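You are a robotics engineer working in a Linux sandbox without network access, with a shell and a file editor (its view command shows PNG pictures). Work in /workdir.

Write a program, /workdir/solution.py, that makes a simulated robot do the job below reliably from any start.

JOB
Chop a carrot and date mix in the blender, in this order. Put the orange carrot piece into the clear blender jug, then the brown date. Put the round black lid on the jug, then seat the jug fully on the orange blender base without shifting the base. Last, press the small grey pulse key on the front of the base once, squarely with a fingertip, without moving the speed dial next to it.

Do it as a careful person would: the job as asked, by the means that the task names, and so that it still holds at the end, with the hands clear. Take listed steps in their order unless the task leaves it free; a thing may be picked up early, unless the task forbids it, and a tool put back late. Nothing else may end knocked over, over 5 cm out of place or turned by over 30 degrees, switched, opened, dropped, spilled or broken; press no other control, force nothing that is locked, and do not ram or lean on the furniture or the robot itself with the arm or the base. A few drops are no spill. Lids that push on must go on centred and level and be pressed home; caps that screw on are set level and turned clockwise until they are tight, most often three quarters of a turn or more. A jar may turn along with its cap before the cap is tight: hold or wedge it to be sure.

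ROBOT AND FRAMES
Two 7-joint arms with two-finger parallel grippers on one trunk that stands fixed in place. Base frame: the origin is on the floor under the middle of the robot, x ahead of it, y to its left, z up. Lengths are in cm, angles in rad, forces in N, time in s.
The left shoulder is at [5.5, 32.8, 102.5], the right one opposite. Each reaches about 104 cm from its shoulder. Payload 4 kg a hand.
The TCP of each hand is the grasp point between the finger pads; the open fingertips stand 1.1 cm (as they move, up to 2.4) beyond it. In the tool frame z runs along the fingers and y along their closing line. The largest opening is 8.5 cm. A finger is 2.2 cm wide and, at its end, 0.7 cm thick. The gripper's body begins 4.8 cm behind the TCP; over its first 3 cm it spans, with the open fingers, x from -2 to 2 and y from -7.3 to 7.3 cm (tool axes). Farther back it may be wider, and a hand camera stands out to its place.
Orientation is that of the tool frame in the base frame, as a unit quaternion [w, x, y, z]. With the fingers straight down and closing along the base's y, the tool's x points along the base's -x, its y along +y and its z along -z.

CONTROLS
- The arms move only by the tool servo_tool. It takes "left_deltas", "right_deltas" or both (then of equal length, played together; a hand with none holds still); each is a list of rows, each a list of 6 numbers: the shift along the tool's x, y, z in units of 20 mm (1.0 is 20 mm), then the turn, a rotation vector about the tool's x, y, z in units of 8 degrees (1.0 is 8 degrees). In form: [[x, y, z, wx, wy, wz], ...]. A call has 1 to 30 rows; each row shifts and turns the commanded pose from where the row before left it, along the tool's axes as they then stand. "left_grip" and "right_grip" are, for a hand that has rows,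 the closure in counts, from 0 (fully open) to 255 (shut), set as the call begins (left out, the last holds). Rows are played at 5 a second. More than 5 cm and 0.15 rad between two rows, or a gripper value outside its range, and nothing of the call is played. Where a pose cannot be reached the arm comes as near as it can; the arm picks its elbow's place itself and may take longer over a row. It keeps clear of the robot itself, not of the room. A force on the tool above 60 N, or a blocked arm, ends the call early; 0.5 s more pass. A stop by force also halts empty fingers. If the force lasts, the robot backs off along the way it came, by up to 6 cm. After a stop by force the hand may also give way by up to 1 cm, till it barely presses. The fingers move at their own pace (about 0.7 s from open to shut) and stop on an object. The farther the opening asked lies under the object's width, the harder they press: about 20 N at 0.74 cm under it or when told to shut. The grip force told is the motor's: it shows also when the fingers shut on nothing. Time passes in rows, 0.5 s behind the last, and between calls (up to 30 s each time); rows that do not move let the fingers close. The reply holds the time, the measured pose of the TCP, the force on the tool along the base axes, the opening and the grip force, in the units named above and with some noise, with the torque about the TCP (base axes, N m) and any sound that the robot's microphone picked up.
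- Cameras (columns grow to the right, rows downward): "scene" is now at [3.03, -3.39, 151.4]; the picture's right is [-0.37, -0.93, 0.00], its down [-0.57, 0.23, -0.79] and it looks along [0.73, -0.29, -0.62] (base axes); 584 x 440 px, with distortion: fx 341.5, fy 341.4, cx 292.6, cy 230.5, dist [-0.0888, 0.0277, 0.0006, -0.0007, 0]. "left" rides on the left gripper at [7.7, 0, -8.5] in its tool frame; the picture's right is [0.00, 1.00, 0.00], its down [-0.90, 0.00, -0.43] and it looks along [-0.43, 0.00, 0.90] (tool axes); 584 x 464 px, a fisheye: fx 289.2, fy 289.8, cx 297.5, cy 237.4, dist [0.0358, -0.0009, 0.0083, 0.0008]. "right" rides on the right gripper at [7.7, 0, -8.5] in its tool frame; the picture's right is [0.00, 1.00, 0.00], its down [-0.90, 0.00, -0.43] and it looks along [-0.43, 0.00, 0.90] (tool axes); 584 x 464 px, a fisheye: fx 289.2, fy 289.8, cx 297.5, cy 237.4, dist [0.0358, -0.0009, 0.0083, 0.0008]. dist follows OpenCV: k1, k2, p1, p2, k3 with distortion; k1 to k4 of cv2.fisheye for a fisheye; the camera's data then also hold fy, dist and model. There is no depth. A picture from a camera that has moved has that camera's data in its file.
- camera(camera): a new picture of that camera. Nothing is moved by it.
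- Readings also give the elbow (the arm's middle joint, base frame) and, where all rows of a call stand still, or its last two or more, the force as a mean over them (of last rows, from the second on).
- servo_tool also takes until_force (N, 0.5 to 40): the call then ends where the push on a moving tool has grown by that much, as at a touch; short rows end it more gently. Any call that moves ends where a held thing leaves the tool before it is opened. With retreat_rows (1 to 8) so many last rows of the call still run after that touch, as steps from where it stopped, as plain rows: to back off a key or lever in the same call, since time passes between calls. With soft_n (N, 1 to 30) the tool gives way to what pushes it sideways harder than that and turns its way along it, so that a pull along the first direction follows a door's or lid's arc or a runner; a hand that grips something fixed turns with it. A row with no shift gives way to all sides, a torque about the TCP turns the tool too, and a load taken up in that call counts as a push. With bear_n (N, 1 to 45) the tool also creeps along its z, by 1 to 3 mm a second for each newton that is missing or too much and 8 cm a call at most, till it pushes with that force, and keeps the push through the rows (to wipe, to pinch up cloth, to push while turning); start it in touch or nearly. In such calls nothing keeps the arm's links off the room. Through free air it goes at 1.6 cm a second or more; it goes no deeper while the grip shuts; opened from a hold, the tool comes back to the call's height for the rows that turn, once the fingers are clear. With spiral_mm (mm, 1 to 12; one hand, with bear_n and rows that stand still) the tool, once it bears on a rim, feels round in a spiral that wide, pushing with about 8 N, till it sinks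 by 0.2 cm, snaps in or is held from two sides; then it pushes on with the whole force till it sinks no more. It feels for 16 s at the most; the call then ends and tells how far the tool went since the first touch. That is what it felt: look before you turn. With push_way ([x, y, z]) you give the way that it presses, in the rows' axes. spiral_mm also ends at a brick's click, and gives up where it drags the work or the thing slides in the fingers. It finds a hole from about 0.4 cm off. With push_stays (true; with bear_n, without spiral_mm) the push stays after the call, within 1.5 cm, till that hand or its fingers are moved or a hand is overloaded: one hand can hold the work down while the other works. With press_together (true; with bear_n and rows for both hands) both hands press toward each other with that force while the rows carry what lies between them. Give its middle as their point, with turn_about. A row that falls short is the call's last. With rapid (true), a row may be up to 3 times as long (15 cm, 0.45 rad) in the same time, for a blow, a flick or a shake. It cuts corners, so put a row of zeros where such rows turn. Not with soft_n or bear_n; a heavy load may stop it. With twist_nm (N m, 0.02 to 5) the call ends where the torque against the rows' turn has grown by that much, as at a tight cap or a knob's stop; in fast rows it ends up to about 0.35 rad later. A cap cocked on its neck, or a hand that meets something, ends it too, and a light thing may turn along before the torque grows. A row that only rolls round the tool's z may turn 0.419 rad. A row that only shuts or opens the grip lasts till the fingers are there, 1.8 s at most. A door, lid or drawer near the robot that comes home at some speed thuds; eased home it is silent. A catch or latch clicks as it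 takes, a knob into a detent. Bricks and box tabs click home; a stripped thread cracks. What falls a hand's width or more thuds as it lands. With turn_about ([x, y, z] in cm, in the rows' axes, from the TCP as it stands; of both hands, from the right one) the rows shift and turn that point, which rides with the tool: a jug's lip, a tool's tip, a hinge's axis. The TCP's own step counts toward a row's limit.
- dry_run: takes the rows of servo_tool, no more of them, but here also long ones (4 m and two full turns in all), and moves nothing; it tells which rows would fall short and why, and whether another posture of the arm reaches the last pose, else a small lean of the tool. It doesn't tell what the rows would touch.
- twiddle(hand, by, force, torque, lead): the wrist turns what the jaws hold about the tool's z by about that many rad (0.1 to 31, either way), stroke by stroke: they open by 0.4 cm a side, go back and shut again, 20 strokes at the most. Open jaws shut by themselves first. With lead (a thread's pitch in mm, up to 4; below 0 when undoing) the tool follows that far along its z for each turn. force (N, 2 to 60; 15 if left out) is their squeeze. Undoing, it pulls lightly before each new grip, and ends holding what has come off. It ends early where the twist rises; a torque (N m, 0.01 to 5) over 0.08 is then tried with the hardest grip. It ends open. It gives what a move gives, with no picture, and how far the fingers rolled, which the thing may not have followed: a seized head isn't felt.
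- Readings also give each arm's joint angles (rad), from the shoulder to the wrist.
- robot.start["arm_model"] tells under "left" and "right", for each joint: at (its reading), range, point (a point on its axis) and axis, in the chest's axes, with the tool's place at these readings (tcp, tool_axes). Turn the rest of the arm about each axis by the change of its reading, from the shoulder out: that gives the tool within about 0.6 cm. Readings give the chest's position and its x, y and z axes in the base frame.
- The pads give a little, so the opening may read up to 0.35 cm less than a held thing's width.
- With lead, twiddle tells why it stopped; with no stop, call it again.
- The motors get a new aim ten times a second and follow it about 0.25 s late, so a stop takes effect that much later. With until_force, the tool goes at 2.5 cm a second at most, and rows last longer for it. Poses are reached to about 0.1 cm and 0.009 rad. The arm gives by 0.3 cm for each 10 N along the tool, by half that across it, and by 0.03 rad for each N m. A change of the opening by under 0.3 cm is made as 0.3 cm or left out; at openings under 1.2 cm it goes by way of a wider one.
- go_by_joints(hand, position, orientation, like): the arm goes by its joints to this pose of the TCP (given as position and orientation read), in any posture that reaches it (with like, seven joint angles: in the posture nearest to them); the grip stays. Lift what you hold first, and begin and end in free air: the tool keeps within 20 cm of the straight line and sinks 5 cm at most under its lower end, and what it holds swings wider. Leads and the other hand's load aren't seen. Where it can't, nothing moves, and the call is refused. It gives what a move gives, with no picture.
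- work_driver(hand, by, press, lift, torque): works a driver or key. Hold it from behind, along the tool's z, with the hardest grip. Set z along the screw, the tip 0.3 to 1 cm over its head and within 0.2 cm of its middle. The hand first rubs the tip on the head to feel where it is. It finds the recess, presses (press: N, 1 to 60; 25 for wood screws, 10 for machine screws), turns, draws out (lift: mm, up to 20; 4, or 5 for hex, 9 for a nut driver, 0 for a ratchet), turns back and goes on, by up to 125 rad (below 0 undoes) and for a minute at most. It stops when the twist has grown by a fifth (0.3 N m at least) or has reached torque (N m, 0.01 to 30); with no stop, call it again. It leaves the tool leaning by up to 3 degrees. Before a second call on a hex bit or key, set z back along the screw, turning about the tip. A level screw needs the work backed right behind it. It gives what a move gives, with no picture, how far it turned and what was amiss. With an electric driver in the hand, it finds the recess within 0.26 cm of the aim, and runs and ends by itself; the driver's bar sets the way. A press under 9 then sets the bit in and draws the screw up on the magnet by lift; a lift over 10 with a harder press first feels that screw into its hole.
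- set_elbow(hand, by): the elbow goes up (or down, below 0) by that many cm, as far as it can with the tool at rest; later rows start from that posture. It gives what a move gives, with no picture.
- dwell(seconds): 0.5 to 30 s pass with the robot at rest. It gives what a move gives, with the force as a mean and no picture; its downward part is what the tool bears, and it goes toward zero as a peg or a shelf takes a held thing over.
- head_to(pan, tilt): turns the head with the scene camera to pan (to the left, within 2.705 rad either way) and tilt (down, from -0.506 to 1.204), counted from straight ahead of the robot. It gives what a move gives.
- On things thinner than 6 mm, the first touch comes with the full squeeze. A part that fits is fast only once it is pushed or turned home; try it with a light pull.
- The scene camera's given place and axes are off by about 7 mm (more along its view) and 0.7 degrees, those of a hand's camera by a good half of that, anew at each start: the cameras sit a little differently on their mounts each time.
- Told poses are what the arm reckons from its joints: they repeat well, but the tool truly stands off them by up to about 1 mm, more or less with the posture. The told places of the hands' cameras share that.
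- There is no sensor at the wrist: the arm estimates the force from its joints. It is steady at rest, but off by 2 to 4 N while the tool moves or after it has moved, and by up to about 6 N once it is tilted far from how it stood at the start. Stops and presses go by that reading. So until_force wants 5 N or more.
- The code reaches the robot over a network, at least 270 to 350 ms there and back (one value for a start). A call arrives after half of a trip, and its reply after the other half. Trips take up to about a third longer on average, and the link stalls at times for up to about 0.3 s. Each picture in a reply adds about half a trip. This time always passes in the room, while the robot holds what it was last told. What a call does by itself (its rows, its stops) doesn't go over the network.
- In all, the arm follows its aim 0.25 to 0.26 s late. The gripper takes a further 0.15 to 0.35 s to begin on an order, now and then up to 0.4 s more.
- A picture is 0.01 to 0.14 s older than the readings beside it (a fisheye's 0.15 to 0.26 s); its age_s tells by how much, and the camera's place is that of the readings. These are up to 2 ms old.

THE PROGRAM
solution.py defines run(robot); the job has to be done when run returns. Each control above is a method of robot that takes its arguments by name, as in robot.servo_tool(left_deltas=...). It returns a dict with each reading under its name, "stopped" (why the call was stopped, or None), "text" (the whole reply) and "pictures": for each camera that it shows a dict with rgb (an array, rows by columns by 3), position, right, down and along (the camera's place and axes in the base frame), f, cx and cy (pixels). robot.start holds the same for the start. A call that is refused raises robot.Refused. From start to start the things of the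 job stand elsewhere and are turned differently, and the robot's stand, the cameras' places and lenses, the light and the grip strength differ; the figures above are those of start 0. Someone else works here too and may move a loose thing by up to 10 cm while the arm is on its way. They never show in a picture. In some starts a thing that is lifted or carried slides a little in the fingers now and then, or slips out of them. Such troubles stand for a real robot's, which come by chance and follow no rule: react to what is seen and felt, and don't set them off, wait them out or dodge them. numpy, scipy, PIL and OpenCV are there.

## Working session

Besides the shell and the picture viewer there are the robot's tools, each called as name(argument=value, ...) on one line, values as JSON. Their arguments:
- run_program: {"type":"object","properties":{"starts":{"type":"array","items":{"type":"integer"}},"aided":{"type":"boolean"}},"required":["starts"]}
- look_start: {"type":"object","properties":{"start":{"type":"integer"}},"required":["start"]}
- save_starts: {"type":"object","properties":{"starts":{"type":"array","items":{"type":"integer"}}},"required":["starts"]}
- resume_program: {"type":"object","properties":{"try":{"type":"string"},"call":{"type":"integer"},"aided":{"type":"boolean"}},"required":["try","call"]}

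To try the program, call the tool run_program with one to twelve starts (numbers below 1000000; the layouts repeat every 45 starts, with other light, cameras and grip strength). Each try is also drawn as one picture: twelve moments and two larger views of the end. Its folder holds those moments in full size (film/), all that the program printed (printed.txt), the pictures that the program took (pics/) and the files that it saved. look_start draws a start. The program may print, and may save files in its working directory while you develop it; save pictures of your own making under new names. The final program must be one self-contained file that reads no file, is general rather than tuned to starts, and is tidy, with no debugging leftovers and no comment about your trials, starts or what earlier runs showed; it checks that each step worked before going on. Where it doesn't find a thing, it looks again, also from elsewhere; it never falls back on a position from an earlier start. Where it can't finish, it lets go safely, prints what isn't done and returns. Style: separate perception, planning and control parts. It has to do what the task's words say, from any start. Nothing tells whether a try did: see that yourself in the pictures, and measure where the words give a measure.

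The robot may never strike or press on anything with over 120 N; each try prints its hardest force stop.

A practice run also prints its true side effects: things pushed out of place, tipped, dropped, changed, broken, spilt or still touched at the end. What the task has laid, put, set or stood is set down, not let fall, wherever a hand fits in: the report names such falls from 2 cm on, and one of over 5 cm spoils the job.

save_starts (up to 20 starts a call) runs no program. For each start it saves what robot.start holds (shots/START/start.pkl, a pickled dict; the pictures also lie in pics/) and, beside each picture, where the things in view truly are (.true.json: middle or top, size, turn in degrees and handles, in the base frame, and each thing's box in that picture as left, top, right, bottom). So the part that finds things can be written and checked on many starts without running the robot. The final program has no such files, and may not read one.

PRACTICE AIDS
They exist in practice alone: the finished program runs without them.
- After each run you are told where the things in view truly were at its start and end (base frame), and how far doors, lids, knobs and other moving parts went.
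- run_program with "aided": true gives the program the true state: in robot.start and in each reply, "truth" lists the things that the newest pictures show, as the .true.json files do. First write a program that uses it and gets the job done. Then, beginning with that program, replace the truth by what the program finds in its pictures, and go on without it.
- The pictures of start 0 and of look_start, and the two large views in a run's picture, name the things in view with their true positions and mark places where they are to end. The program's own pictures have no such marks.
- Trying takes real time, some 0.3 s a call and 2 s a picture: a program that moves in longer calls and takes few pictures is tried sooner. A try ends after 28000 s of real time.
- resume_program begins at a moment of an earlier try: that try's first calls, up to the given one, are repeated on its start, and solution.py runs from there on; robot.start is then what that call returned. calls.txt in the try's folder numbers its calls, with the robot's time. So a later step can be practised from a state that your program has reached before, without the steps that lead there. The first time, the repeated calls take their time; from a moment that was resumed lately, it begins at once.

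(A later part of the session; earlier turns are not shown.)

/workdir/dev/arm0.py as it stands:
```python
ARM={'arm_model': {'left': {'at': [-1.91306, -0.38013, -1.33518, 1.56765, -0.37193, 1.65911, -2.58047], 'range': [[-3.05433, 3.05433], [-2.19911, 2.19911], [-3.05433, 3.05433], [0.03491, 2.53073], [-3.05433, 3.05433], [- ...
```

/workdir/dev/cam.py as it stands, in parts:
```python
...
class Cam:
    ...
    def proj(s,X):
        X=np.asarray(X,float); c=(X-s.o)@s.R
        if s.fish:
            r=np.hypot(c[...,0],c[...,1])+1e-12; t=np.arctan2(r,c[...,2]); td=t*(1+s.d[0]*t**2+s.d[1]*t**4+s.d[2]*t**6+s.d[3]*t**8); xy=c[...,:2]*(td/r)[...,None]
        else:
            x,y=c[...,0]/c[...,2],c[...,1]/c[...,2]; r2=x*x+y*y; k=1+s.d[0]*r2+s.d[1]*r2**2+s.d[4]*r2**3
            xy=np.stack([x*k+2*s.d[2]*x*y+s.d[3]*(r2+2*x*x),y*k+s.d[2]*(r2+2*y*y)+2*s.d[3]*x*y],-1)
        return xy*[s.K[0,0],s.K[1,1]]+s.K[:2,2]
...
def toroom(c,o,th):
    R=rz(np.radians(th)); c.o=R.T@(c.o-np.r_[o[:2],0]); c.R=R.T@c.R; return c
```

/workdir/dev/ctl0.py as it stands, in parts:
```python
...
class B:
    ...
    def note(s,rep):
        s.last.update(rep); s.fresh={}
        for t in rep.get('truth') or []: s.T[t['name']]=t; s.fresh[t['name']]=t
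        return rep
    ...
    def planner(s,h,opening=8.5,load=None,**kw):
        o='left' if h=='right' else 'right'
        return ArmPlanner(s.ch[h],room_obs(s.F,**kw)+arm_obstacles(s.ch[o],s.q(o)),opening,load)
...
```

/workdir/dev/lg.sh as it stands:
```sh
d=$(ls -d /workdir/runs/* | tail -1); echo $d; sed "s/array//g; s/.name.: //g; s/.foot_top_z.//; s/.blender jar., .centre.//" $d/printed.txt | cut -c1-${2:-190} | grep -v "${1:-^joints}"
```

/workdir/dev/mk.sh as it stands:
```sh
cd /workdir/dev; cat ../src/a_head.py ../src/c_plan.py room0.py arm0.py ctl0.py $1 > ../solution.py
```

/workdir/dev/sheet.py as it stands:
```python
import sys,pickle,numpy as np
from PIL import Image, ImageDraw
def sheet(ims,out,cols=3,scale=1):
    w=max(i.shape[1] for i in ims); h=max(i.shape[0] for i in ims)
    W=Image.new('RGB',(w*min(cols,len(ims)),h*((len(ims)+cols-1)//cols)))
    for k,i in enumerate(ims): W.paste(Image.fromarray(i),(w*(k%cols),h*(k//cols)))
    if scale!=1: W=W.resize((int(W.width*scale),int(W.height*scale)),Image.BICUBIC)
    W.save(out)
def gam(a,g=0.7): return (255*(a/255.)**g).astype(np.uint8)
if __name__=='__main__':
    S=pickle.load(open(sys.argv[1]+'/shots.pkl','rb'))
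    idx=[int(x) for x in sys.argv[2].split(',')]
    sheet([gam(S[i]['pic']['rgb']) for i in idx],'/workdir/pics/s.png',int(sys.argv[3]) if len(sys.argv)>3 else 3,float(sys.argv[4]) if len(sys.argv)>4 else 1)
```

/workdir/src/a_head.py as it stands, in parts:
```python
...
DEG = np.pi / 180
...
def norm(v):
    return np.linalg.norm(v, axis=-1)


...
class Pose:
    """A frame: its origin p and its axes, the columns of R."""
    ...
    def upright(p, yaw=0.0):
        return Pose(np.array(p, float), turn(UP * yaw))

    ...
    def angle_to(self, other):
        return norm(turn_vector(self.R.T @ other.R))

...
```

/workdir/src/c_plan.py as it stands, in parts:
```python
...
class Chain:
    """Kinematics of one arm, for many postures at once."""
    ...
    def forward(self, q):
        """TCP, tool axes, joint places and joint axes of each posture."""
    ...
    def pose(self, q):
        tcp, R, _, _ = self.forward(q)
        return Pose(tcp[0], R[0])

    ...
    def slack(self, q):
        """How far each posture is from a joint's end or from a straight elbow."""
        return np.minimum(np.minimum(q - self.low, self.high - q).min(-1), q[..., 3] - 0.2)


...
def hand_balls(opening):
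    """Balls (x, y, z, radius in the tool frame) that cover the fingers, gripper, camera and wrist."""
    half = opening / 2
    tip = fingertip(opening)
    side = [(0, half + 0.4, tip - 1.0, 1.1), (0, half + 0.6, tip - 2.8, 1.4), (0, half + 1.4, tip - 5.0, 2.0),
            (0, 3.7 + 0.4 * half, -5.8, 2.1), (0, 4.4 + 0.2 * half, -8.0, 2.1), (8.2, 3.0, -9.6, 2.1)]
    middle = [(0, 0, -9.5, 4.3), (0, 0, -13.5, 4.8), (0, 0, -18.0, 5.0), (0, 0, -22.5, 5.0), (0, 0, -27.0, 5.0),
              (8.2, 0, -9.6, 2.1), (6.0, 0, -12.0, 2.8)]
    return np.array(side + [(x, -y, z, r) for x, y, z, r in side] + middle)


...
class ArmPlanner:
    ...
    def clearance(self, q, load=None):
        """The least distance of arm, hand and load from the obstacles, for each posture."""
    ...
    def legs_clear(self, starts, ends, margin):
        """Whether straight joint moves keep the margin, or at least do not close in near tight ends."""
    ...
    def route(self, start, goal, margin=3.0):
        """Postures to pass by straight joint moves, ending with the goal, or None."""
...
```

```bash
cd /workdir/dev && python3 sheet.py ../runs/013_start0 0,1,2,3,9,14 3 && sh lg.sh | head -70
```

```text
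/workdir/runs/013_start0
move err 0.08 0.003 t 106.2 p [-18.73  20.97 123.34] F [1.5, -2.1, 1.1] T [0.32, 0.33, 0.07] w 7.56 0.1 
goto [-0.85  1.21 -1.77  2.38  0.8  -0.51  0.41] cost 0.83 clr 14.4 z [ 0.16 -0.93  0.34]
REFUSED [-1.91  1.23 -2.63  2.33  0.54  0.72 -0.03] [-0.85  1.21 -1.77  2.38  0.8  -0.51  0.41] it found no way there; nothing moved
REFUSED [-1.17 -0.02 -0.63  2.36  1.63 -1.71 -0.82] [-0.85  1.21 -1.77  2.38  0.8  -0.51  0.41] it found no way there; nothing moved
REFUSED [-1.17 -0.02 -0.63  2.36  1.63 -1.71 -0.82] [-1.01  0.6  -1.2   2.37  1.21 -1.11 -0.2 ] it found no way there; nothing moved
goto [-0.55 -0.57 -0.78  2.26 -0.37 -0.23 -0.03] cost 0.36 clr 4.3 z [1. 0. 0.]
still {'right_grip': 0} t 128.1 p [-30.04  39.99 130.04] F [2.1, -4.1, 2.2] T [0.03, 0.51, 0.51] w 8.51 0.1 
pic 0 left 
still {'right_grip': 170} t 131.1 p [-30.04  39.99 130.04] F [2.2, -4.1, 2.2] T [0.03, 0.52, 0.52] w 2.79 0.1 
pic 1 left 
goto [-0.31 -0.46 -0.72  2.26 -0.92 -0.38 -1.  ] cost 0.21 clr 6.9 z [1. 0. 0.]
still {'right_grip': 0} t 137.6 p [-30.01  40.   130.02] F [0.6, -2.8, -0.1] T [0.19, 0.12, 0.31] w 8.51 0.1 
pic 2 left 
still {'right_grip': 170} t 140.4 p [-30.01  40.   130.02] F [0.7, -2.7, -0.2] T [0.2, 0.11, 0.29] w 2.83 0.1 
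pic 3 left 
goto [-0.65  0.94 -0.82  2.13  1.4  -0.73 -0.1 ] cost 0.08 clr 5.7 z [ 0.34 -0.93 -0.17]
pic 4 scene  {: ([-20.55,  19.36,  97.5 ]), 'yaw': 138.0, 'tilt': 0, : [84.9, 110.0], 'handles': ([[-26.45,  13.56, 100.7 ]])}
pic 5 left  {: ([-20.55,  19.36,  97.5 ]), 'yaw': 138.0, 'tilt': 0, : [84.9, 110.0], 'handles': ([[-26.45,  13.56, 100.7 ]])}
x of tool [-0.7  -0.71  0.09] y [-0.06 -0.06 -1.  ]
goto [ 0.08  0.42 -0.58  2.4  -1.29 -1.7  -1.06] cost 1.50 clr 8.7 z [ 0.71 -0.71  0.  ]
move err 0.22 0.009 t 153.1 p [-27.12  17.68 100.53] F [0.9, -3.2, 1.5] T [0.42, 0.11, 0.28] w 1.88 0.1 
pic 6 right 
move err 0.09 0.004 t 157.0 p [-24.33  14.77 100.78] F [-0.3, -2.0, 1.5] T [0.37, 0.14, 0.31] w 1.88 0.1 
pic 7 right  {: ([-20.33,  19.65,  97.5 ]), 'yaw': 138.0, 'tilt': 0, : [84.9, 110.0], 'handles': ([[-26.24,  13.75, 100.7 ]])}
still {'right_grip': 0} t 160.4 p [-24.38  14.83 101.06] F [-0.9, -2.4, 5.4] T [0.57, -0.51, 0.6] w 8.28 0.1 
pic 8 right  {: ([-20.73,  19.67,  97.5 ]), 'yaw': 134.0, 'tilt': 0, : [84.9, 110.0], 'handles': ([[-27.01,  14.28, 100.7 ]])}
pic 9 left 
move err 0.28 0.010 t 163.4 p [-24.27  14.71 101.43] F [2.5, -1.5, 1.5] T [0.76, -0.48, 0.02] w 8.28 0.1 
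pic 10 right  {: ([-20.64,  19.47,  97.7 ]), 'yaw': 133.0, 'tilt': 2, : [84.8, 110.6], 'handles': ([[-26.92,  14.08, 101.2 ]])}
move err 0.13 0.026 t 166.0 p [-24.29  14.66 102.6 ] F [0.3, -2.2, -2.9] T [0.23, 0.08, 0.13] w 8.44 0.0 
pic 11 right  {: ([-21.28,  18.8 ,  98.4 ]), 'yaw': 134.0, 'tilt': 8, : [84.6, 112.1], 'handles': ([[-27.14,  13.69, 102.7 ]])}
move err 0.01 0.008 t 168.6 p [-24.32  14.74 103.7 ] F [1.1, -3.9, -4.7] T [0.12, 0.24, 0.32] w 8.44 0.1 
pic 12 right  {: ([-21.8 ,  18.43,  98.9 ]), 'yaw': 136.0, 'tilt': 14, : [84.4, 113.4], 'handles': ([[-27.15,  13.49, 104.1 ]])}
move err 0.05 0.009 t 172.1 p [-24.33  14.68 106.72] F [1.1, -2.3, -4.7] T [0.18, 0.36, 0.1] w 8.44 0.0 
pic 13 right  {: ([-21.7 ,  18.42, 102.  ]), 'yaw': 135.0, 'tilt': 13, : [87.6, 116.4], 'handles': ([[-27.16,  13.39, 107.1 ]])}
pic 14 left  {: ([-21.7 ,  18.42, 102.  ]), 'yaw': 135.0, 'tilt': 13, : [87.6, 116.4], 'handles': ([[-27.16,  13.39, 107.1 ]])}
move err 0.03 0.007 t 176.5 p [-24.32  14.75 106.71] F [-1.5, -2.5, -7.0] T [-0.09, 0.05, 0.33] w 8.44 0.0 
pic 15 right  {: ([-21.8 ,  18.43, 102.  ]), 'yaw': 136.0, 'tilt': 14, : [87.4, 116.5], 'handles': ([[-27.25,  13.5 , 107.1 ]])}
move err 1.18 0.056 t 181.1 p [-24.5   14.64 101.86] F [-4.1, -6.3, 21.4] T [1.82, -0.15, 0.44] w 8.61 0.0 
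pic 16 right  {: ([-21.6 ,  18.42,  98.3 ]), 'yaw': 135.0, 'tilt': 8, : [84.5, 112.2], 'handles': ([[-27.46,  13.31, 102.6 ]])}
still {'right_grip': 200} t 184.5 p [-24.29  14.82 100.83] F [1.3, -4.1, 0.4] T [0.25, 0.02, 0.28] w 1.84 0.0 
move err 0.06 0.006 t 185.7 p [-27.2   17.51 100.71] F [0.9, -3.0, 0.9] T [0.41, 0.07, 0.2] w 1.84 0.1 
move err 0.05 0.001 t 187.6 p [-27.13  17.58 112.69] F [-0.2, -1.8, 1.6] T [0.39, 0.19, 0.11] w 1.84 0.1 
pic 17 right  {: ([-20.08,  18.64,  97.5 ]), 'yaw': 136.0, 'tilt': 0, : [84.9, 110.0], 'handles': ([[-26.17,  13.04, 100.7 ]])}
                                                                                                                                                                                              
```

View /workdir/pics/s.png

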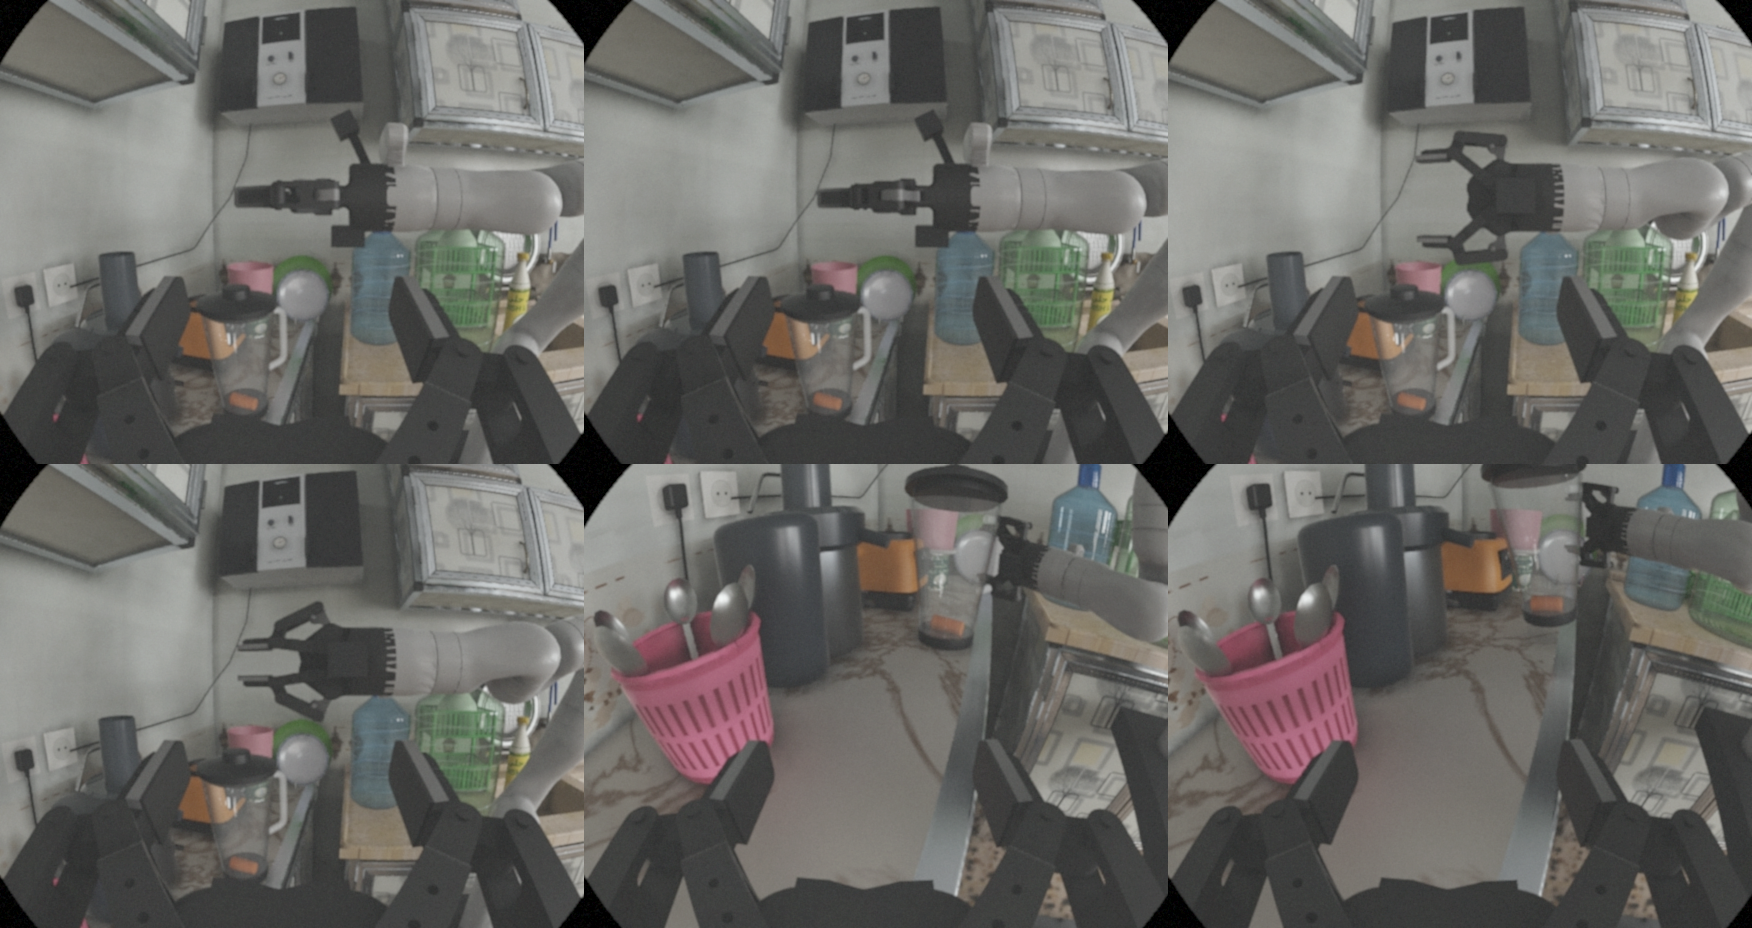

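View /workdir/start0/pics/000_scene.png

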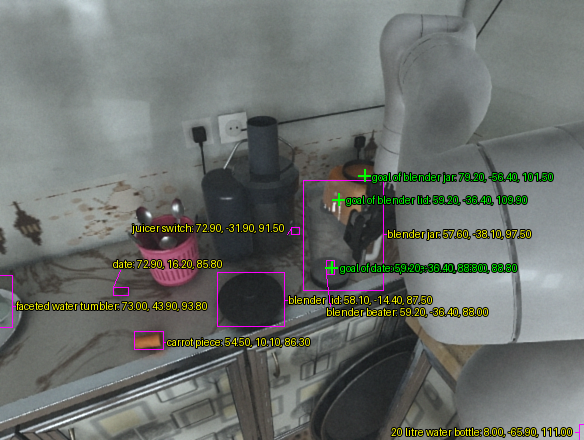

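```bash
cd /workdir/dev && cat > t1.py <<'EOF'
from cam import *
import pickle
from sheet import *
S=pickle.load(open('../runs/013_start0/shots.pkl','rb'))
ims=[]
for i,ax in((0,0),(2,1),(3,1)):
    s=S[i]; c=Cam(s['pic']); st=s['state']; w,x,y,z=st['right_orientation']; R=Rot.from_quat([x,y,z,w]).as_matrix(); p=np.array(st['right_position'])
    k=22
    Z,A=np.meshgrid(np.arange(4,-26,-1/k),np.arange(13,-9,-1/k))
    L=np.zeros(Z.shape+(3,)); L[...,2]=Z; L[...,ax]=A if ax==0 else -A
    uv=c.proj(L@R.T+p).astype(np.float32)
    im=gam(cv2.remap(c.rgb,uv[...,0],uv[...,1],cv2.INTER_CUBIC),.6).copy()
    for zz in range(4,-26,-2): cv2.line(im,((4-zz)*k,0),((4-zz)*k,1000),(255,255,0) if zz%10==0 else (0,160,255),1)
    for a in range(12,-9,-2): cv2.line(im,(0,(13-a)*k),(1000,(13-a)*k),(255,255,0) if a%10==0 else (0,160,255),1)
    ims.append(im)
ims+=[gam(S[i]['pic']['rgb']) for i in (6,8,13)]
sheet(ims,'/workdir/pics/s.png',3)
EOF
python3 t1.py
```

```text
(no output)
```

View /workdir/pics/s.png

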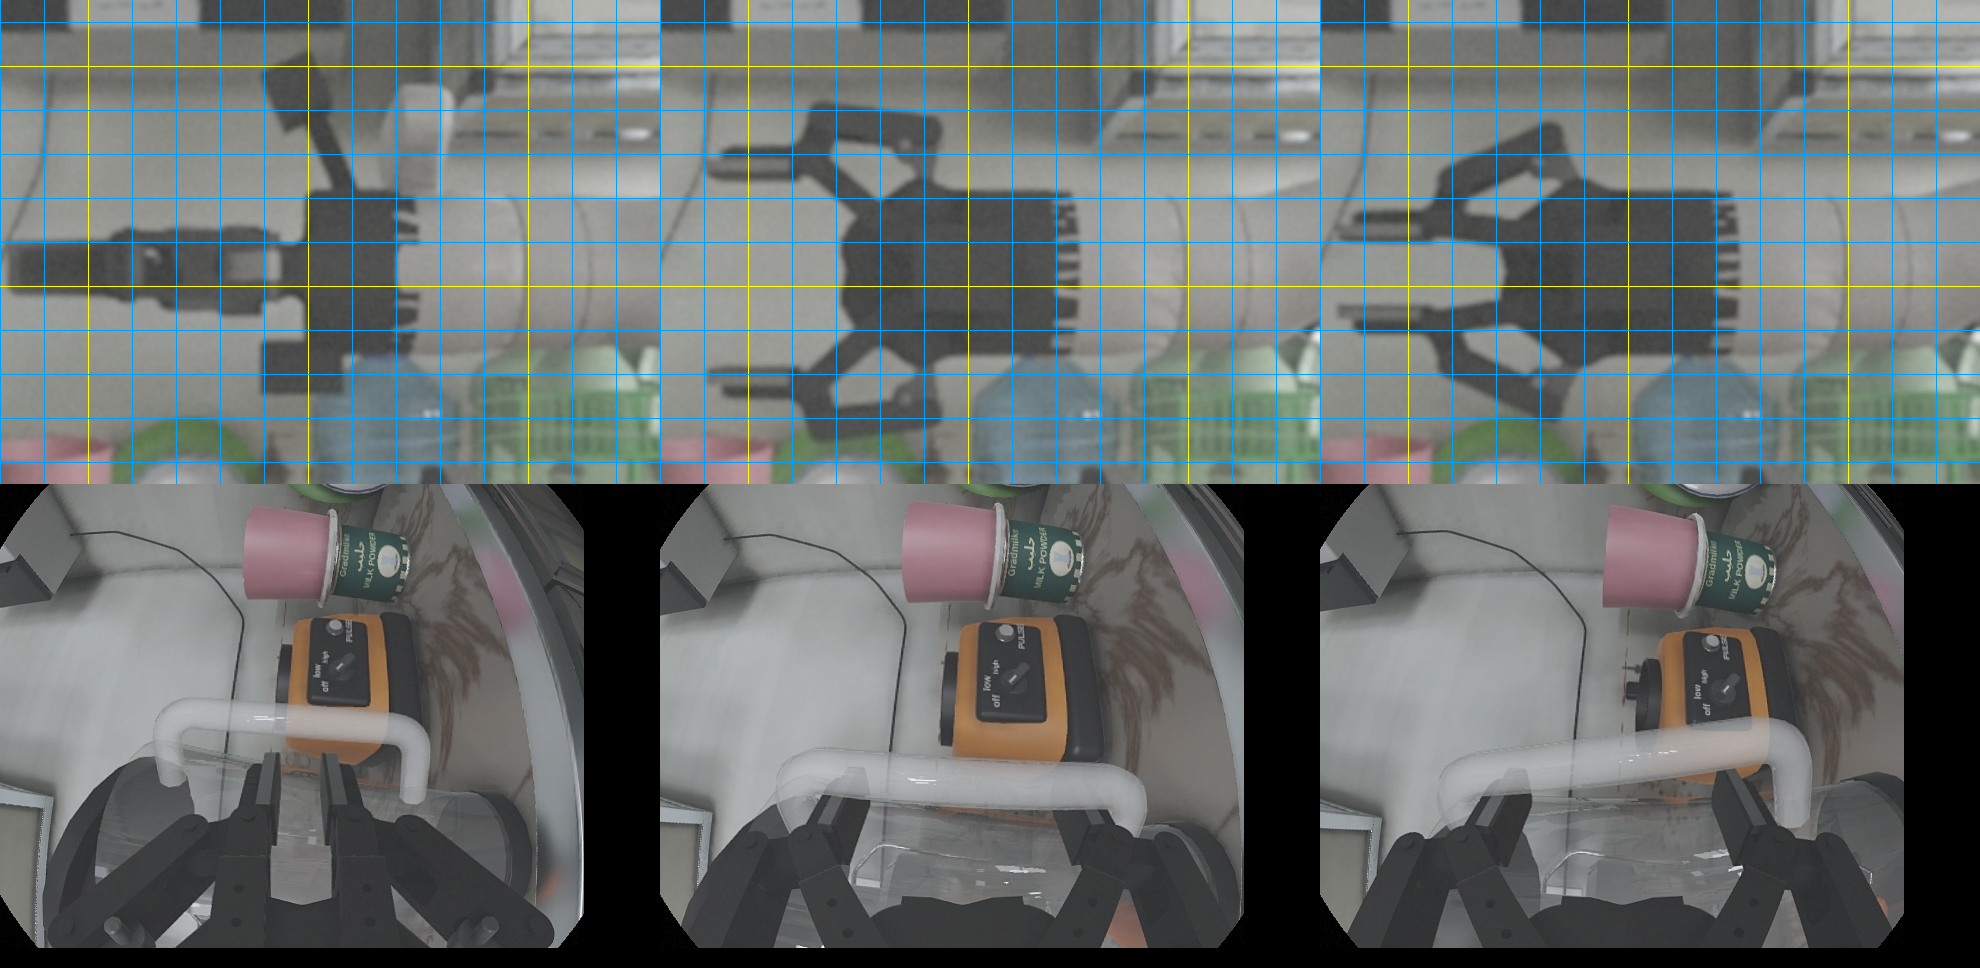

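```bash
cd /workdir/dev
cat > t2.py <<'EOF'
exec(open('../src/a_head.py').read()+open('../src/c_plan.py').read()+open('arm0.py').read())
import pickle
np.set_printoptions(precision=2,suppress=True,linewidth=160)
L=Chain(ARM,'left'); Rr=Chain(ARM,'right')
print(L.low,L.high)
for q in ([-1.91,1.23,-2.63,2.33,.54,.72,-.03],[-1.38,1.22,-2.2,2.35,.67,.1,.19],[-0.85,1.21,-1.77,2.38,0.8,-0.51,0.41],[-1.17,-0.02,-0.63,2.36,1.63,-1.71,-0.82],[-1.01,0.6,-1.2,2.37,1.21,-1.11,-0.2]):
    t,R,J,_=L.forward(np.array(q)); print('sh',J[0,1],'el',J[0,3],'wr',J[0,5],'tcp',t[0],'z',R[0,:,2])
S=pickle.load(open('../runs/013_start0/shots.pkl','rb'))
print({k:v for k,v in S[0]['pic'].items() if k!='rgb'})
print(S[0]['state']['left_joint angles'])
print(S[0]['state']['text'])
EOF
python3 t2.py; sed -n 55,70p ../runs/013_start0/calls.txt | cut -c1-260
```

```text
[-3.05 -2.2  -3.05  0.03 -3.05 -2.04 -3.05] [3.05 2.2  3.05 2.53 3.05 2.04 3.05]
sh [  5.51  32.84 102.47] el [ -8.77  69.74 116.83] wr [ 10.25  47.66 128.63] tcp [ 30.    26.25 118.17] z [ 0.64 -0.69 -0.34]
sh [  5.49  33.12 102.47] el [ 11.96  71.93 117.41] wr [ 24.5   43.58 122.67] tcp [ 36.8   15.23 124.37] z [ 0.4  -0.92  0.05]
sh [  5.61  33.38 102.47] el [ 30.88  63.29 117.91] wr [ 31.55  32.03 114.49] tcp [ 37.99   3.63 124.96] z [ 0.21 -0.92  0.34]
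sh [  5.52  33.23 102.47] el [  4.93  32.16 144.53] wr [ 24.42  43.4  122.55] tcp [ 36.43  14.91 123.89] z [ 0.39 -0.92  0.04]
sh [  5.56  33.31 102.47] el [ 17.6   53.23 137.53] wr [ 31.54  36.59 114.78] tcp [ 43.71   9.2  122.52] z [ 0.39 -0.88  0.25]
{'position': array([ 35.83,  13.79, 129.28]), 'right': array([-0.97, -0.22, -0.  ]), 'down': array([-0.02,  0.09, -1.  ]), 'along': array([ 0.22, -0.97, -0.1 ]), 'f': 289.2, 'cx': 297.5, 'cy': 237.4, 'fy': 289.8, 'dist': array([ 0.04, -0.  ,  0.01,  0.  ]), 'model': 'fisheye', 'age_s': 0.222}
[-0.848, 0.663, -1.26, 2.377, 1.196, -1.141, -0.175]
taken
55 103.1 s camera
56 104.6 s dwell
57 106.2 s servo_tool
58 114.7 s go_by_joints
59 117.4 s go_by_joints
60 119.3 s go_by_joints
61 120.8 s go_by_joints
62 126.2 s go_by_joints
63 128.1 s servo_tool
64 128.5 s camera
65 131.1 s servo_tool
66 131.5 s camera
67 135.5 s go_by_joints
68 137.6 s servo_tool
69 137.9 s camera
70 140.4 s servo_tool
```

```bash
cd /workdir/runs && for r in 006 007 008 009 010 011 012 013; do echo == $r; grep -E "^(goto|joints|REFUSED)" ${r}_start0/printed.txt | sed 's/ t [0-9].*//; s/cost.*//' | tr '\n' ';' | sed 's/goto/\ngoto/g; s/joints//g'; echo; done | cut -c1-260
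```

```text
== 006

goto [-1.91  1.23 -2.63  2.33  0.55  0.72 -0.03] ; dq 1.22 dt 5.0 err 0.004; dq 1.32 dt 4.8 err 0.010;
goto [-2.38 -0.95 -2.78  0.43 -0.3   1.78 -0.56] ; dq 0.53 dt 3.4 err 0.066; dq 1.52 dt 5.4 err 0.099;
goto [-2.72 -0.58 -2.    0.95 -0.58  1.7   0.16] ; dq 0.41 dt 3.6 err 0.076; dq 0.53 dt 2.7 err 0.046;
goto [-2.24 -0.37 -2.27  1.71 -0.63  0.74  0.64] ; dq 0.50 dt 3.3 err 0.069; dq 0.56 dt 2.5 err 0.067;
== 007

goto [-1.91  1.23 -2.63  2.33  0.55  0.72 -0.03] ; dq 1.22 dt 4.9 err 0.009; dq 1.32 dt 4.9 err 0.007;
goto [ 0.79  0.94  0.31  0.47 -0.25  1.75  0.8 ] ; dq 2.37 dt 9.0 err 0.029; dq 1.03 dt 4.0 err 0.064;
goto [ 0.26  0.44  0.63  0.99 -0.32  1.61  0.32] ; dq 0.41 dt 3.2 err 0.054; dq 0.57 dt 2.4 err 0.033;
goto [ 0.64  0.28  0.42  1.74 -0.3   0.64  0.33] ; dq 0.48 dt 3.5 err 0.085; dq 0.57 dt 2.5 err 0.008;
== 008

== 009

goto [-0.19  1.34 -1.02  2.43  0.62 -1.21  0.95] ; dq 1.93 dt 6.7 err 0.007;
== 010

goto [-0.57  1.32 -1.2   2.06  1.26 -0.36  0.23] ; dq 1.43 dt 4.8 err 0.021;
goto [-1.44  0.05 -0.63  2.26 -1.38  0.8   2.07] ; dq 1.92 dt 8.9 err 0.052; dq 0.98 dt 3.9 err 0.070;
goto [-2.18 -0.84 -0.87  2.4  -1.59  1.35  1.62] ; dq 0.27 dt 2.4 err 0.112; dq 0.79 dt 3.1 err 0.125; dq 0.50 dt 2.5 err 0.072;
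goto [-2.6  -0.51 -1.32  1.93 -1.27  1.54  1.82] ; dq 0.61 dt 3.6 err 0.104; dq 0.61 dt 2.7 err 0.053;
== 011

goto [-0.57  1.32 -1.2   2.06  1.26 -0.36  0.23] ; dq 1.43 dt 4.7 err 0.013;
goto [-1.14  0.05 -0.33  2.28 -1.37  0.79  2.07] ; dq 1.14 dt 5.3 err 0.042; dq 0.90 dt 3.6 err 0.162;
== 012

goto [-0.85  1.21 -1.77  2.38  0.8  -0.51  0.41] ;REFUSED [-0.85  1.21 -1.77  2.38  0.8  -0.51  0.41] it found no way there; nothing moved;
goto [-0.85  1.21 -1.76  2.38  0.8  -0.52  0.4 ] ;REFUSED [-0.85  1.21 -1.76  2.38  0.8  -0.52  0.4 ] it found no way there; nothing moved;
goto [-0.85  1.2  -1.75  2.38  0.82 -0.53  0.38] ;REFUSED [-0.85  1.2  -1.75  2.38  0.82 -0.53  0.38] it found no way there; nothing moved;
goto [-0.85  1.2  -1.75  2.38  0.82 -0.53  0.38] ;REFUSED [-0.85  1.2  -1.75  2.38  0.82 -0.53  0.38] it found no way there; nothing moved;
goto [-0.84  1.25 -1.79  2.38  0.74 -0.48  0.48] ;REFUSED [-0.84  1.25 -1.79  2.38  0.74 -0.48  0.48] it found no way there; nothing moved;
goto [-0.85  1.19 -1.75  2.38  0.83 -0.53  0.37] ;REFUSED [-0.85  1.19 -1.75  2.38  0.83 -0.53  0.37] it found no way there; nothing moved;
goto [-0.83  1.26 -1.8   2.38  0.71 -0.47  0.51] ;REFUSED [-0.83  1.26 -1.8   2.38  0.71 -0.47  0.51] it found no way there; nothing moved;
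goto [-0.86  1.17 -1.73  2.38  0.87 -0.55  0.33] ;REFUSED [-0.86  1.17 -1.73  2.38  0.87 -0.55  0.33] it found no way there; nothing moved;
== 013

goto [-0.85  1.21 -1.77  2.38  0.8  -0.51  0.41] ;REFUSED [-1.91  1.23 -2.63  2.33  0.54  0.72 -0.03] [-0.85  1.21 -1.77  2.38  0.8  -0.51  0.41] it found no way there; nothing moved; dq 0.62 dt 8.5 err 1.815;REFUSED [-1.17 -0.02 -0.63  2.36  1.63 -1.71 -0.82]
goto [-0.55 -0.57 -0.78  2.26 -0.37 -0.23 -0.03] ; dq 1.50 dt 5.4 err 0.030;
goto [-0.31 -0.46 -0.72  2.26 -0.92 -0.38 -1.  ] ; dq 0.95 dt 4.4 err 0.014;
goto [-0.65  0.94 -0.82  2.13  1.4  -0.73 -0.1 ] ; dq 0.44 dt 2.9 err 0.009;
goto [ 0.08  0.42 -0.58  2.4  -1.29 -1.7  -1.06] ; dq 0.72 dt 4.6 err 0.007; dq 0.60 dt 2.7 err 0.045;
```

```bash
cd /workdir/dev && cat > t3.py <<'EOF'
from cam import *
import pickle
from sheet import *
for r in ('005','013'):
  S=pickle.load(open(f'../runs/{r}_start0/shots.pkl','rb'))
  for i,s in enumerate(S):
    a=s['pic']['along']; y=np.degrees(np.arctan2(a[1],a[0]))
    if y>20: print(r,i,s['cam'],np.round(s['pic']['position']),round(y),round(np.degrees(np.arcsin(a[2]))))
EOF
python3 t3.py; ls ../runs/013_start0 ../runs/013_start0/film ../runs/002_start1 ../runs/002_start1/pics | head -70 | tr '\n' ' '
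```

```text
005 19 scene [ -2.   9. 153.] 69 -29
005 20 scene [-13.   6. 153.] 143 -29
../runs/002_start1: pics  ../runs/002_start1/pics: 000_scene.png  ../runs/013_start0: calls.txt film film.png pics printed.txt shots.pkl solution.py  ../runs/013_start0/film: 00_102s.png 01_115s.png 02_121s.png 03_128s.png 04_136s.png 05_143s.png 06_144s.png 07_153s.png 08_161s.png 09_172s.png 10_181s.png 11_188s.png 
```

```bash
cd /workdir/dev && cat > t3.py <<'EOF'
from cam import *
import pickle
from sheet import *
S=pickle.load(open(f'../runs/005_start0/shots.pkl','rb'))
ims=[]
for i in (19,20):
    c=toroom(Cam(S[i]['pic']),[79.2,-56.4],2.9); im=gam(c.rgb).copy()
    for y in range(80,200,20):
      for x,z in ((-27,84.9),(-60,0),(-100,0)):
        P=np.array([x,y,z]); 
        if ((P-c.o)@c.R)[2]>20:
          u=c.proj(P).astype(int); cv2.circle(im,tuple(u),2,(255,255,0),-1); cv2.putText(im,f'{x},{y}',tuple(u),0,.35,(255,255,0))
    ims.append(im)
sheet(ims,'/workdir/pics/s.png',3)
EOF
python3 t3.py
```

```text
(no output)
```

View /workdir/pics/s.png

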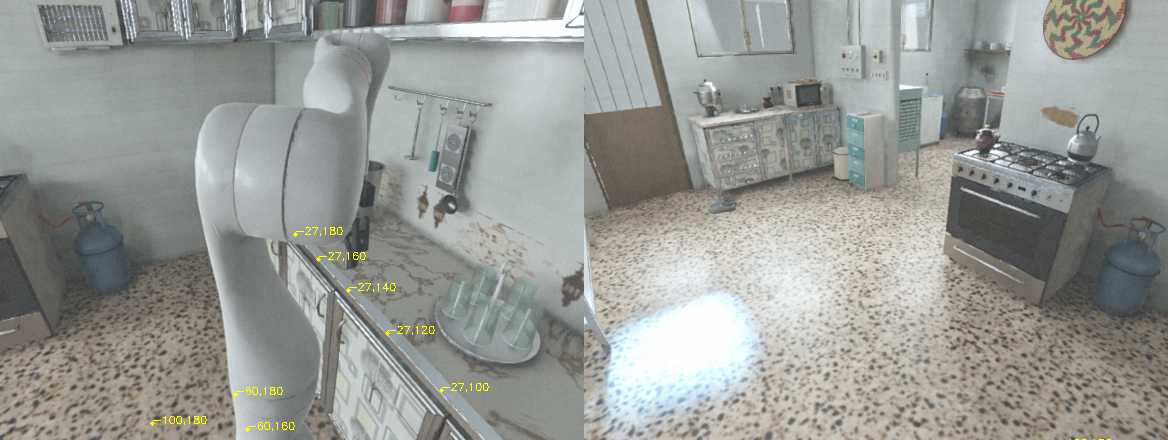

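```bash
cd /workdir && python3 - <<'EOF'
s=open('src/c_plan.py').read()
a=s.index('    side = [(0, half + 0.4'); b=s.index('    return np.array(side + [(x, -y')
s=s[:a]+'''    side = [(0, half + 0.4, tip - 1.0, 1.1), (0, half + 0.6, tip - 2.8, 1.3), (0, half + 1.5, tip - 5.4, 1.9),
            (0, 3.7 + 0.45 * half, -6.0, 2.0), (0, 4.4 + 0.2 * half, -8.0, 2.1), (0, 1.8, -7.0, 2.3),
            (8.2, 0.9, -10.0, 2.1), (-4.0, 0.9, -10.2, 2.3), (6.2, 2.8, -15.8, 2.5)]
    middle = [(0, 0, z, 4.3) for z in (-12.5, -16.0, -19.5, -23.0, -27.0)] + [(5.5, 0, -11.5, 1.4), (6.2, 0, -15.8, 2.5)]
'''+s[b:]
open('src/c_plan.py','w').write(s)
EOF
cd dev && cat > e6.py <<'EOF'
def run(robot):
    b=B(robot); F=b.F=Pose.upright([79.2,-56.4,0],2.9*DEG); h='left'
    rng=np.random.default_rng(1); log=[]
    def leg(q):
        P=b.ch[h].pose(q); x,y,z,w=Rotation.from_matrix(P.R).as_quat(); q0=b.q(h); t0=b.last['time']
        try: rep=b.note(robot.go_by_joints(hand=h,position=P.p.tolist(),orientation=[w,x,y,z],like=q.tolist())); r='ok'
        except robot.Refused as e: r=str(e)
        log.append(dict(q0=q0,q=q,q1=b.q(h),r=r,dt=b.last['time']-t0,p=b.pose(h).p,R=b.pose(h).R,text=b.last['text'],qr=b.q('right')))
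        pickle.dump(log,open('legs.pkl','wb'))
        return r=='ok'
    pl=b.planner(h)
    for goal in ([-1.91,1.23,-2.63,2.33,.54,.72,-.03],[-1.65,1.22,-2.4,2.34,.6,.4,.1],[-1.38,1.22,-2.2,2.35,.67,.1,.19],[-0.85,1.21,-1.77,2.38,0.8,-0.51,0.41]):
        for q in pl.route(b.q(h),np.array(goal)) or []: leg(q)
    for k in range(90):
        for _ in range(30):
            c=b.q(h)+rng.normal(0,[.25,.5,.7][k%3],(40,7)); c=c[(b.ch[h].slack(c)>.08)&(pl.clearance(c)>5)]
            if not len(c): continue
            c=c[b.ch[h].forward(c)[0][:,0]>15]
            if not len(c): continue
            ok=pl.legs_clear(b.q(h),c,3)
            if ok.any(): leg(c[np.argmax(ok)]); break
    print(' '*2500)
EOF
sh mk.sh e6.py
```

```text
(no output)
```

run_program(starts=[0], aided=true)

```text
start 0: the program ran to its end; ended at 275 s after 95 calls; force stops 0; side effects: none; picture: runs/014_start0/film.png
truly, at the start (base frame, cm): carrot piece middle [54.5, 10.1, 86.3], turned -177.0 degrees; blender jar middle [57.6, -38.1, 97.5], turned 138.0 degrees; date middle [72.9, 16.2, 85.8], turned 74.0 degrees; blender lid middle [58.1, -14.4, 87.5], turned -177.0 degrees; blender jar mouth top [59.2, -36.4, 109.9], turned 138.0 degrees; blender drive top [79.2, -56.4, 101.5], turned -87.0 degrees; blender beater middle [59.2, -36.4, 88.0], turned to -0.0 degrees (shut 0.0, open 360.0); faceted water tumbler middle [64.2, 48.7, 93.8], turned -177.0 degrees; faceted water tumbler middle [73.0, 43.9, 93.8], turned -177.0 degrees; juicer switch middle [72.9, -31.9, 91.5], turned to -0.0 degrees (shut 0.0, open 44.0); faceted water tumbler middle [65.9, 58.5, 93.8], turned -177.0 degrees; 10 litre water bottle middle [29.6, -75.9, 108.0], turned -177.0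 degrees; 20 litre water bottle middle [8.0, -65.9, 111.0], turned -177.0 degrees
truly, at the end (base frame, cm): carrot piece middle [54.5, 10.1, 86.3], turned -177.0 degrees; blender jar middle [57.6, -38.1, 97.5], turned 138.0 degrees; date middle [72.9, 16.2, 85.8], turned 74.0 degrees; blender lid middle [58.1, -14.4, 87.5], turned -177.0 degrees; blender jar mouth top [59.2, -36.4, 109.9], turned 138.0 degrees; blender drive top [79.2, -56.4, 101.5], turned -87.0 degrees; blender beater middle [59.2, -36.4, 88.0], turned to -0.0 degrees (shut 0.0, open 360.0); juicer switch middle [72.9, -31.9, 91.5], turned to -0.0 degrees (shut 0.0, open 44.0); 10 litre water bottle middle [29.6, -75.9, 108.0], turned -177.0 degrees; 20 litre water bottle middle [8.0, -65.9, 111.0], turned -177.0 degrees
truly, parts that move: blender beater turns from 0 (shut) to 360 (open) degrees: -0 at the start, -0 to -0 on the way, -0 at the end; juicer switch turns from 0 (shut) to 44 (open) degrees: -0 at the start, -0 to -0 on the way, -0 at the end; bowl low cupboard door turns from 0 (shut) to 100 (open) degrees: 0 at the start, 0 to 0 on the way, 0 at the end
```

```bash
cd /workdir/dev && cat > t2.py <<'EOF'
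exec(open('../src/a_head.py').read()+open('../src/c_plan.py').read()+open('arm0.py').read())
import pickle
np.set_printoptions(precision=2,suppress=True,linewidth=160)
L=Chain(ARM,'left')
log=pickle.load(open('../runs/014_start0/legs.pkl','rb'))
E=[]
for i,l in enumerate(log):
    e=np.abs(l['q1']-l['q']).max(); E.append(e)
    if e>.13 or l['r']!='ok':
        t,R,J,_=L.forward(l['q'])
        print(i,l['r'][:22],'dq %.2f err %.2f'%(np.abs(l['q']-l['q0']).max(),e),l['q'],l['q1'] if l['r']=='ok' else '','tcp',t[0].round(),'el',J[0,3].round())
print(np.percentile(E,[50,75,90]))
print('fk err',np.percentile([norm(L.pose(l['q1']).p-l['p']) for l in log],[50,90,100]),np.percentile([L.pose(l['q1']).angle_to(Pose(l['p'],l['R'])) for l in log],[50,90,100]))
EOF
python3 t2.py
```

```text
4 it found no way there; dq 0.61 err 0.61 [-0.85  1.21 -1.77  2.38  0.8  -0.51  0.41]  tcp [ 38.   4. 125.] el [ 31.  63. 118.]
5 ok dq 0.33 err 1.40 [-1.29  1.43 -2.12  2.02  0.9   0.21  0.05] [-1.39  0.49 -1.11  2.02  1.52 -1.19 -0.98] tcp [ 53.  28. 128.] el [ 16.  73. 109.]
7 it found no way there; dq 1.91 err 1.91 [-1.21  0.93 -1.45  1.77  1.67 -1.61 -2.8 ]  tcp [ 39.  31. 145.] el [ 17.  65. 128.]
11 ok dq 0.61 err 2.06 [-0.95  1.01 -2.39  2.19  1.01  0.11 -0.44] [-0.42 -0.28 -0.33  2.2   1.43 -1.7  -1.3 ] tcp [ 25.   1. 135.] el [ 25.  63. 125.]
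12 it found no way there; dq 0.79 err 0.79 [-0.35  0.5  -0.35  1.89  1.54 -1.78 -1.41]  tcp [ 44.   8. 127.] el [ 25.  40. 139.]
19 ok dq 1.08 err 0.21 [-0.44 -0.34  0.62  2.39  2.93 -0.07 -2.47] [-0.45 -0.34  0.63  2.39  2.73 -0.07 -2.25] tcp [ 27.  69. 109.] el [ -7.  28. 142.]
20 ok dq 0.38 err 0.31 [-0.54 -0.2   0.71  2.23  2.83 -0.03 -2.63] [-0.54 -0.2   0.71  2.23  2.52 -0.03 -2.32] tcp [ 21.  79. 113.] el [ -1.  30. 144.]
22 ok dq 1.01 err 0.15 [-0.11 -1.    0.07  1.98  2.65 -0.19 -2.7 ] [-0.14 -1.    0.08  1.98  2.5  -0.21 -2.56] tcp [ 25.  36. 156.] el [-29.  30. 125.]
24 ok dq 0.97 err 1.06 [ 0.24 -1.25  0.66  2.4   2.27 -0.04 -2.68] [-0.42 -0.67  0.99  2.41  1.6  -1.1  -2.03] tcp [ 26.  53. 134.] el [-33.  43. 116.]
27 it found no way there; dq 0.75 err 0.75 [ 1.07 -1.21  1.5   2.14  2.48 -0.9  -1.52]  tcp [ 38.  42. 119.] el [-12.  68. 118.]
31 ok dq 1.01 err 0.34 [ 1.46 -0.78  0.92  1.76  2.05 -0.72 -2.6 ] [ 1.2  -0.56  1.03  1.76  1.75 -1.06 -2.46] tcp [ 38.  19. 151.] el [  3.  62. 133.]
36 it found no way there; dq 1.00 err 1.00 [ 0.18 -1.56  1.56  2.41  2.01 -0.57 -2.57]  tcp [ 18.  65. 119.] el [-35.  42. 104.]
43 it found no way there; dq 1.30 err 1.30 [ 1.87 -1.24  0.95  0.34  2.   -1.45 -1.38]  tcp [ 26.  84. 161.] el [ 19.  71. 117.]
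45 ok dq 1.11 err 0.13 [ 1.05  0.05  2.7   0.3   1.04 -1.29 -0.23] [ 0.92  0.04  2.59  0.29  1.02 -1.29 -0.23] tcp [ 36.  30. 187.] el [  9.  32. 144.]
46 ok dq 0.98 err 0.14 [ 0.9   0.06  2.28  0.54  2.   -1.65 -0.49] [ 0.76  0.08  2.22  0.55  1.91 -1.67 -0.48] tcp [ 43.  51. 162.] el [  9.  32. 144.]
54 it found no way there; dq 0.77 err 0.77 [-0.96  0.49  0.19  1.87  1.09 -1.81 -1.45]  tcp [ 53.  62. 130.] el [ 17.  50. 139.]
56 it found no way there; dq 0.30 err 0.30 [-0.08  0.93  0.73  1.07  0.83 -1.72 -2.04]  tcp [ 80.  31. 126.] el [ 40.  36. 127.]
58 it found no way there; dq 1.52 err 1.52 [-1.71  1.21 -0.63  1.36  1.39 -1.58 -1.14]  tcp [ 40.  90. 117.] el [  0.  72. 118.]
69 ok dq 0.60 err 0.39 [-0.84  0.8  -1.84  1.82  1.08 -0.43 -0.97] [-0.93  0.49 -1.54  1.82  1.16 -0.82 -1.33] tcp [ 48.   1. 146.] el [ 25.  56. 132.]
72 ok dq 0.73 err 0.14 [-1.27  0.52 -0.88  1.18  2.59 -0.18  0.45] [-1.25  0.5  -0.83  1.18  2.45 -0.2   0.56] tcp [ 69.  77. 139.] el [ 11.  53. 139.]
74 ok dq 0.48 err 0.24 [-1.09  0.01 -1.03  1.62  1.87 -0.27  0.84] [-0.85  0.   -0.79  1.62  1.86 -0.27  0.85] tcp [ 67.  28. 139.] el [  5.  33. 145.]
76 ok dq 0.79 err 0.29 [-0.34  0.98 -2.    1.46  1.66  0.11 -0.03] [-0.43  0.78 -1.74  1.46  1.52 -0.18 -0.15] tcp [ 51. -11. 150.] el [ 38.  46. 126.]
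86 ok dq 0.38 err 0.14 [-0.86  0.11 -1.5   0.32  2.85 -1.29 -0.88] [-0.87  0.09 -1.37  0.33  2.71 -1.3  -0.86] tcp [ 36.   8. 174.] el [  8.  37. 144.]
88 ok dq 0.79 err 0.46 [-1.59  0.85 -2.14  1.08  2.96 -1.38  1.06] [-1.73  0.65 -1.77  1.08  2.5  -1.51  1.34] tcp [ 41.  39. 148.] el [  4.  64. 130.]
[0.05 0.13 0.69]
fk err [0.06 0.11 0.18] [0. 0. 0.]
```

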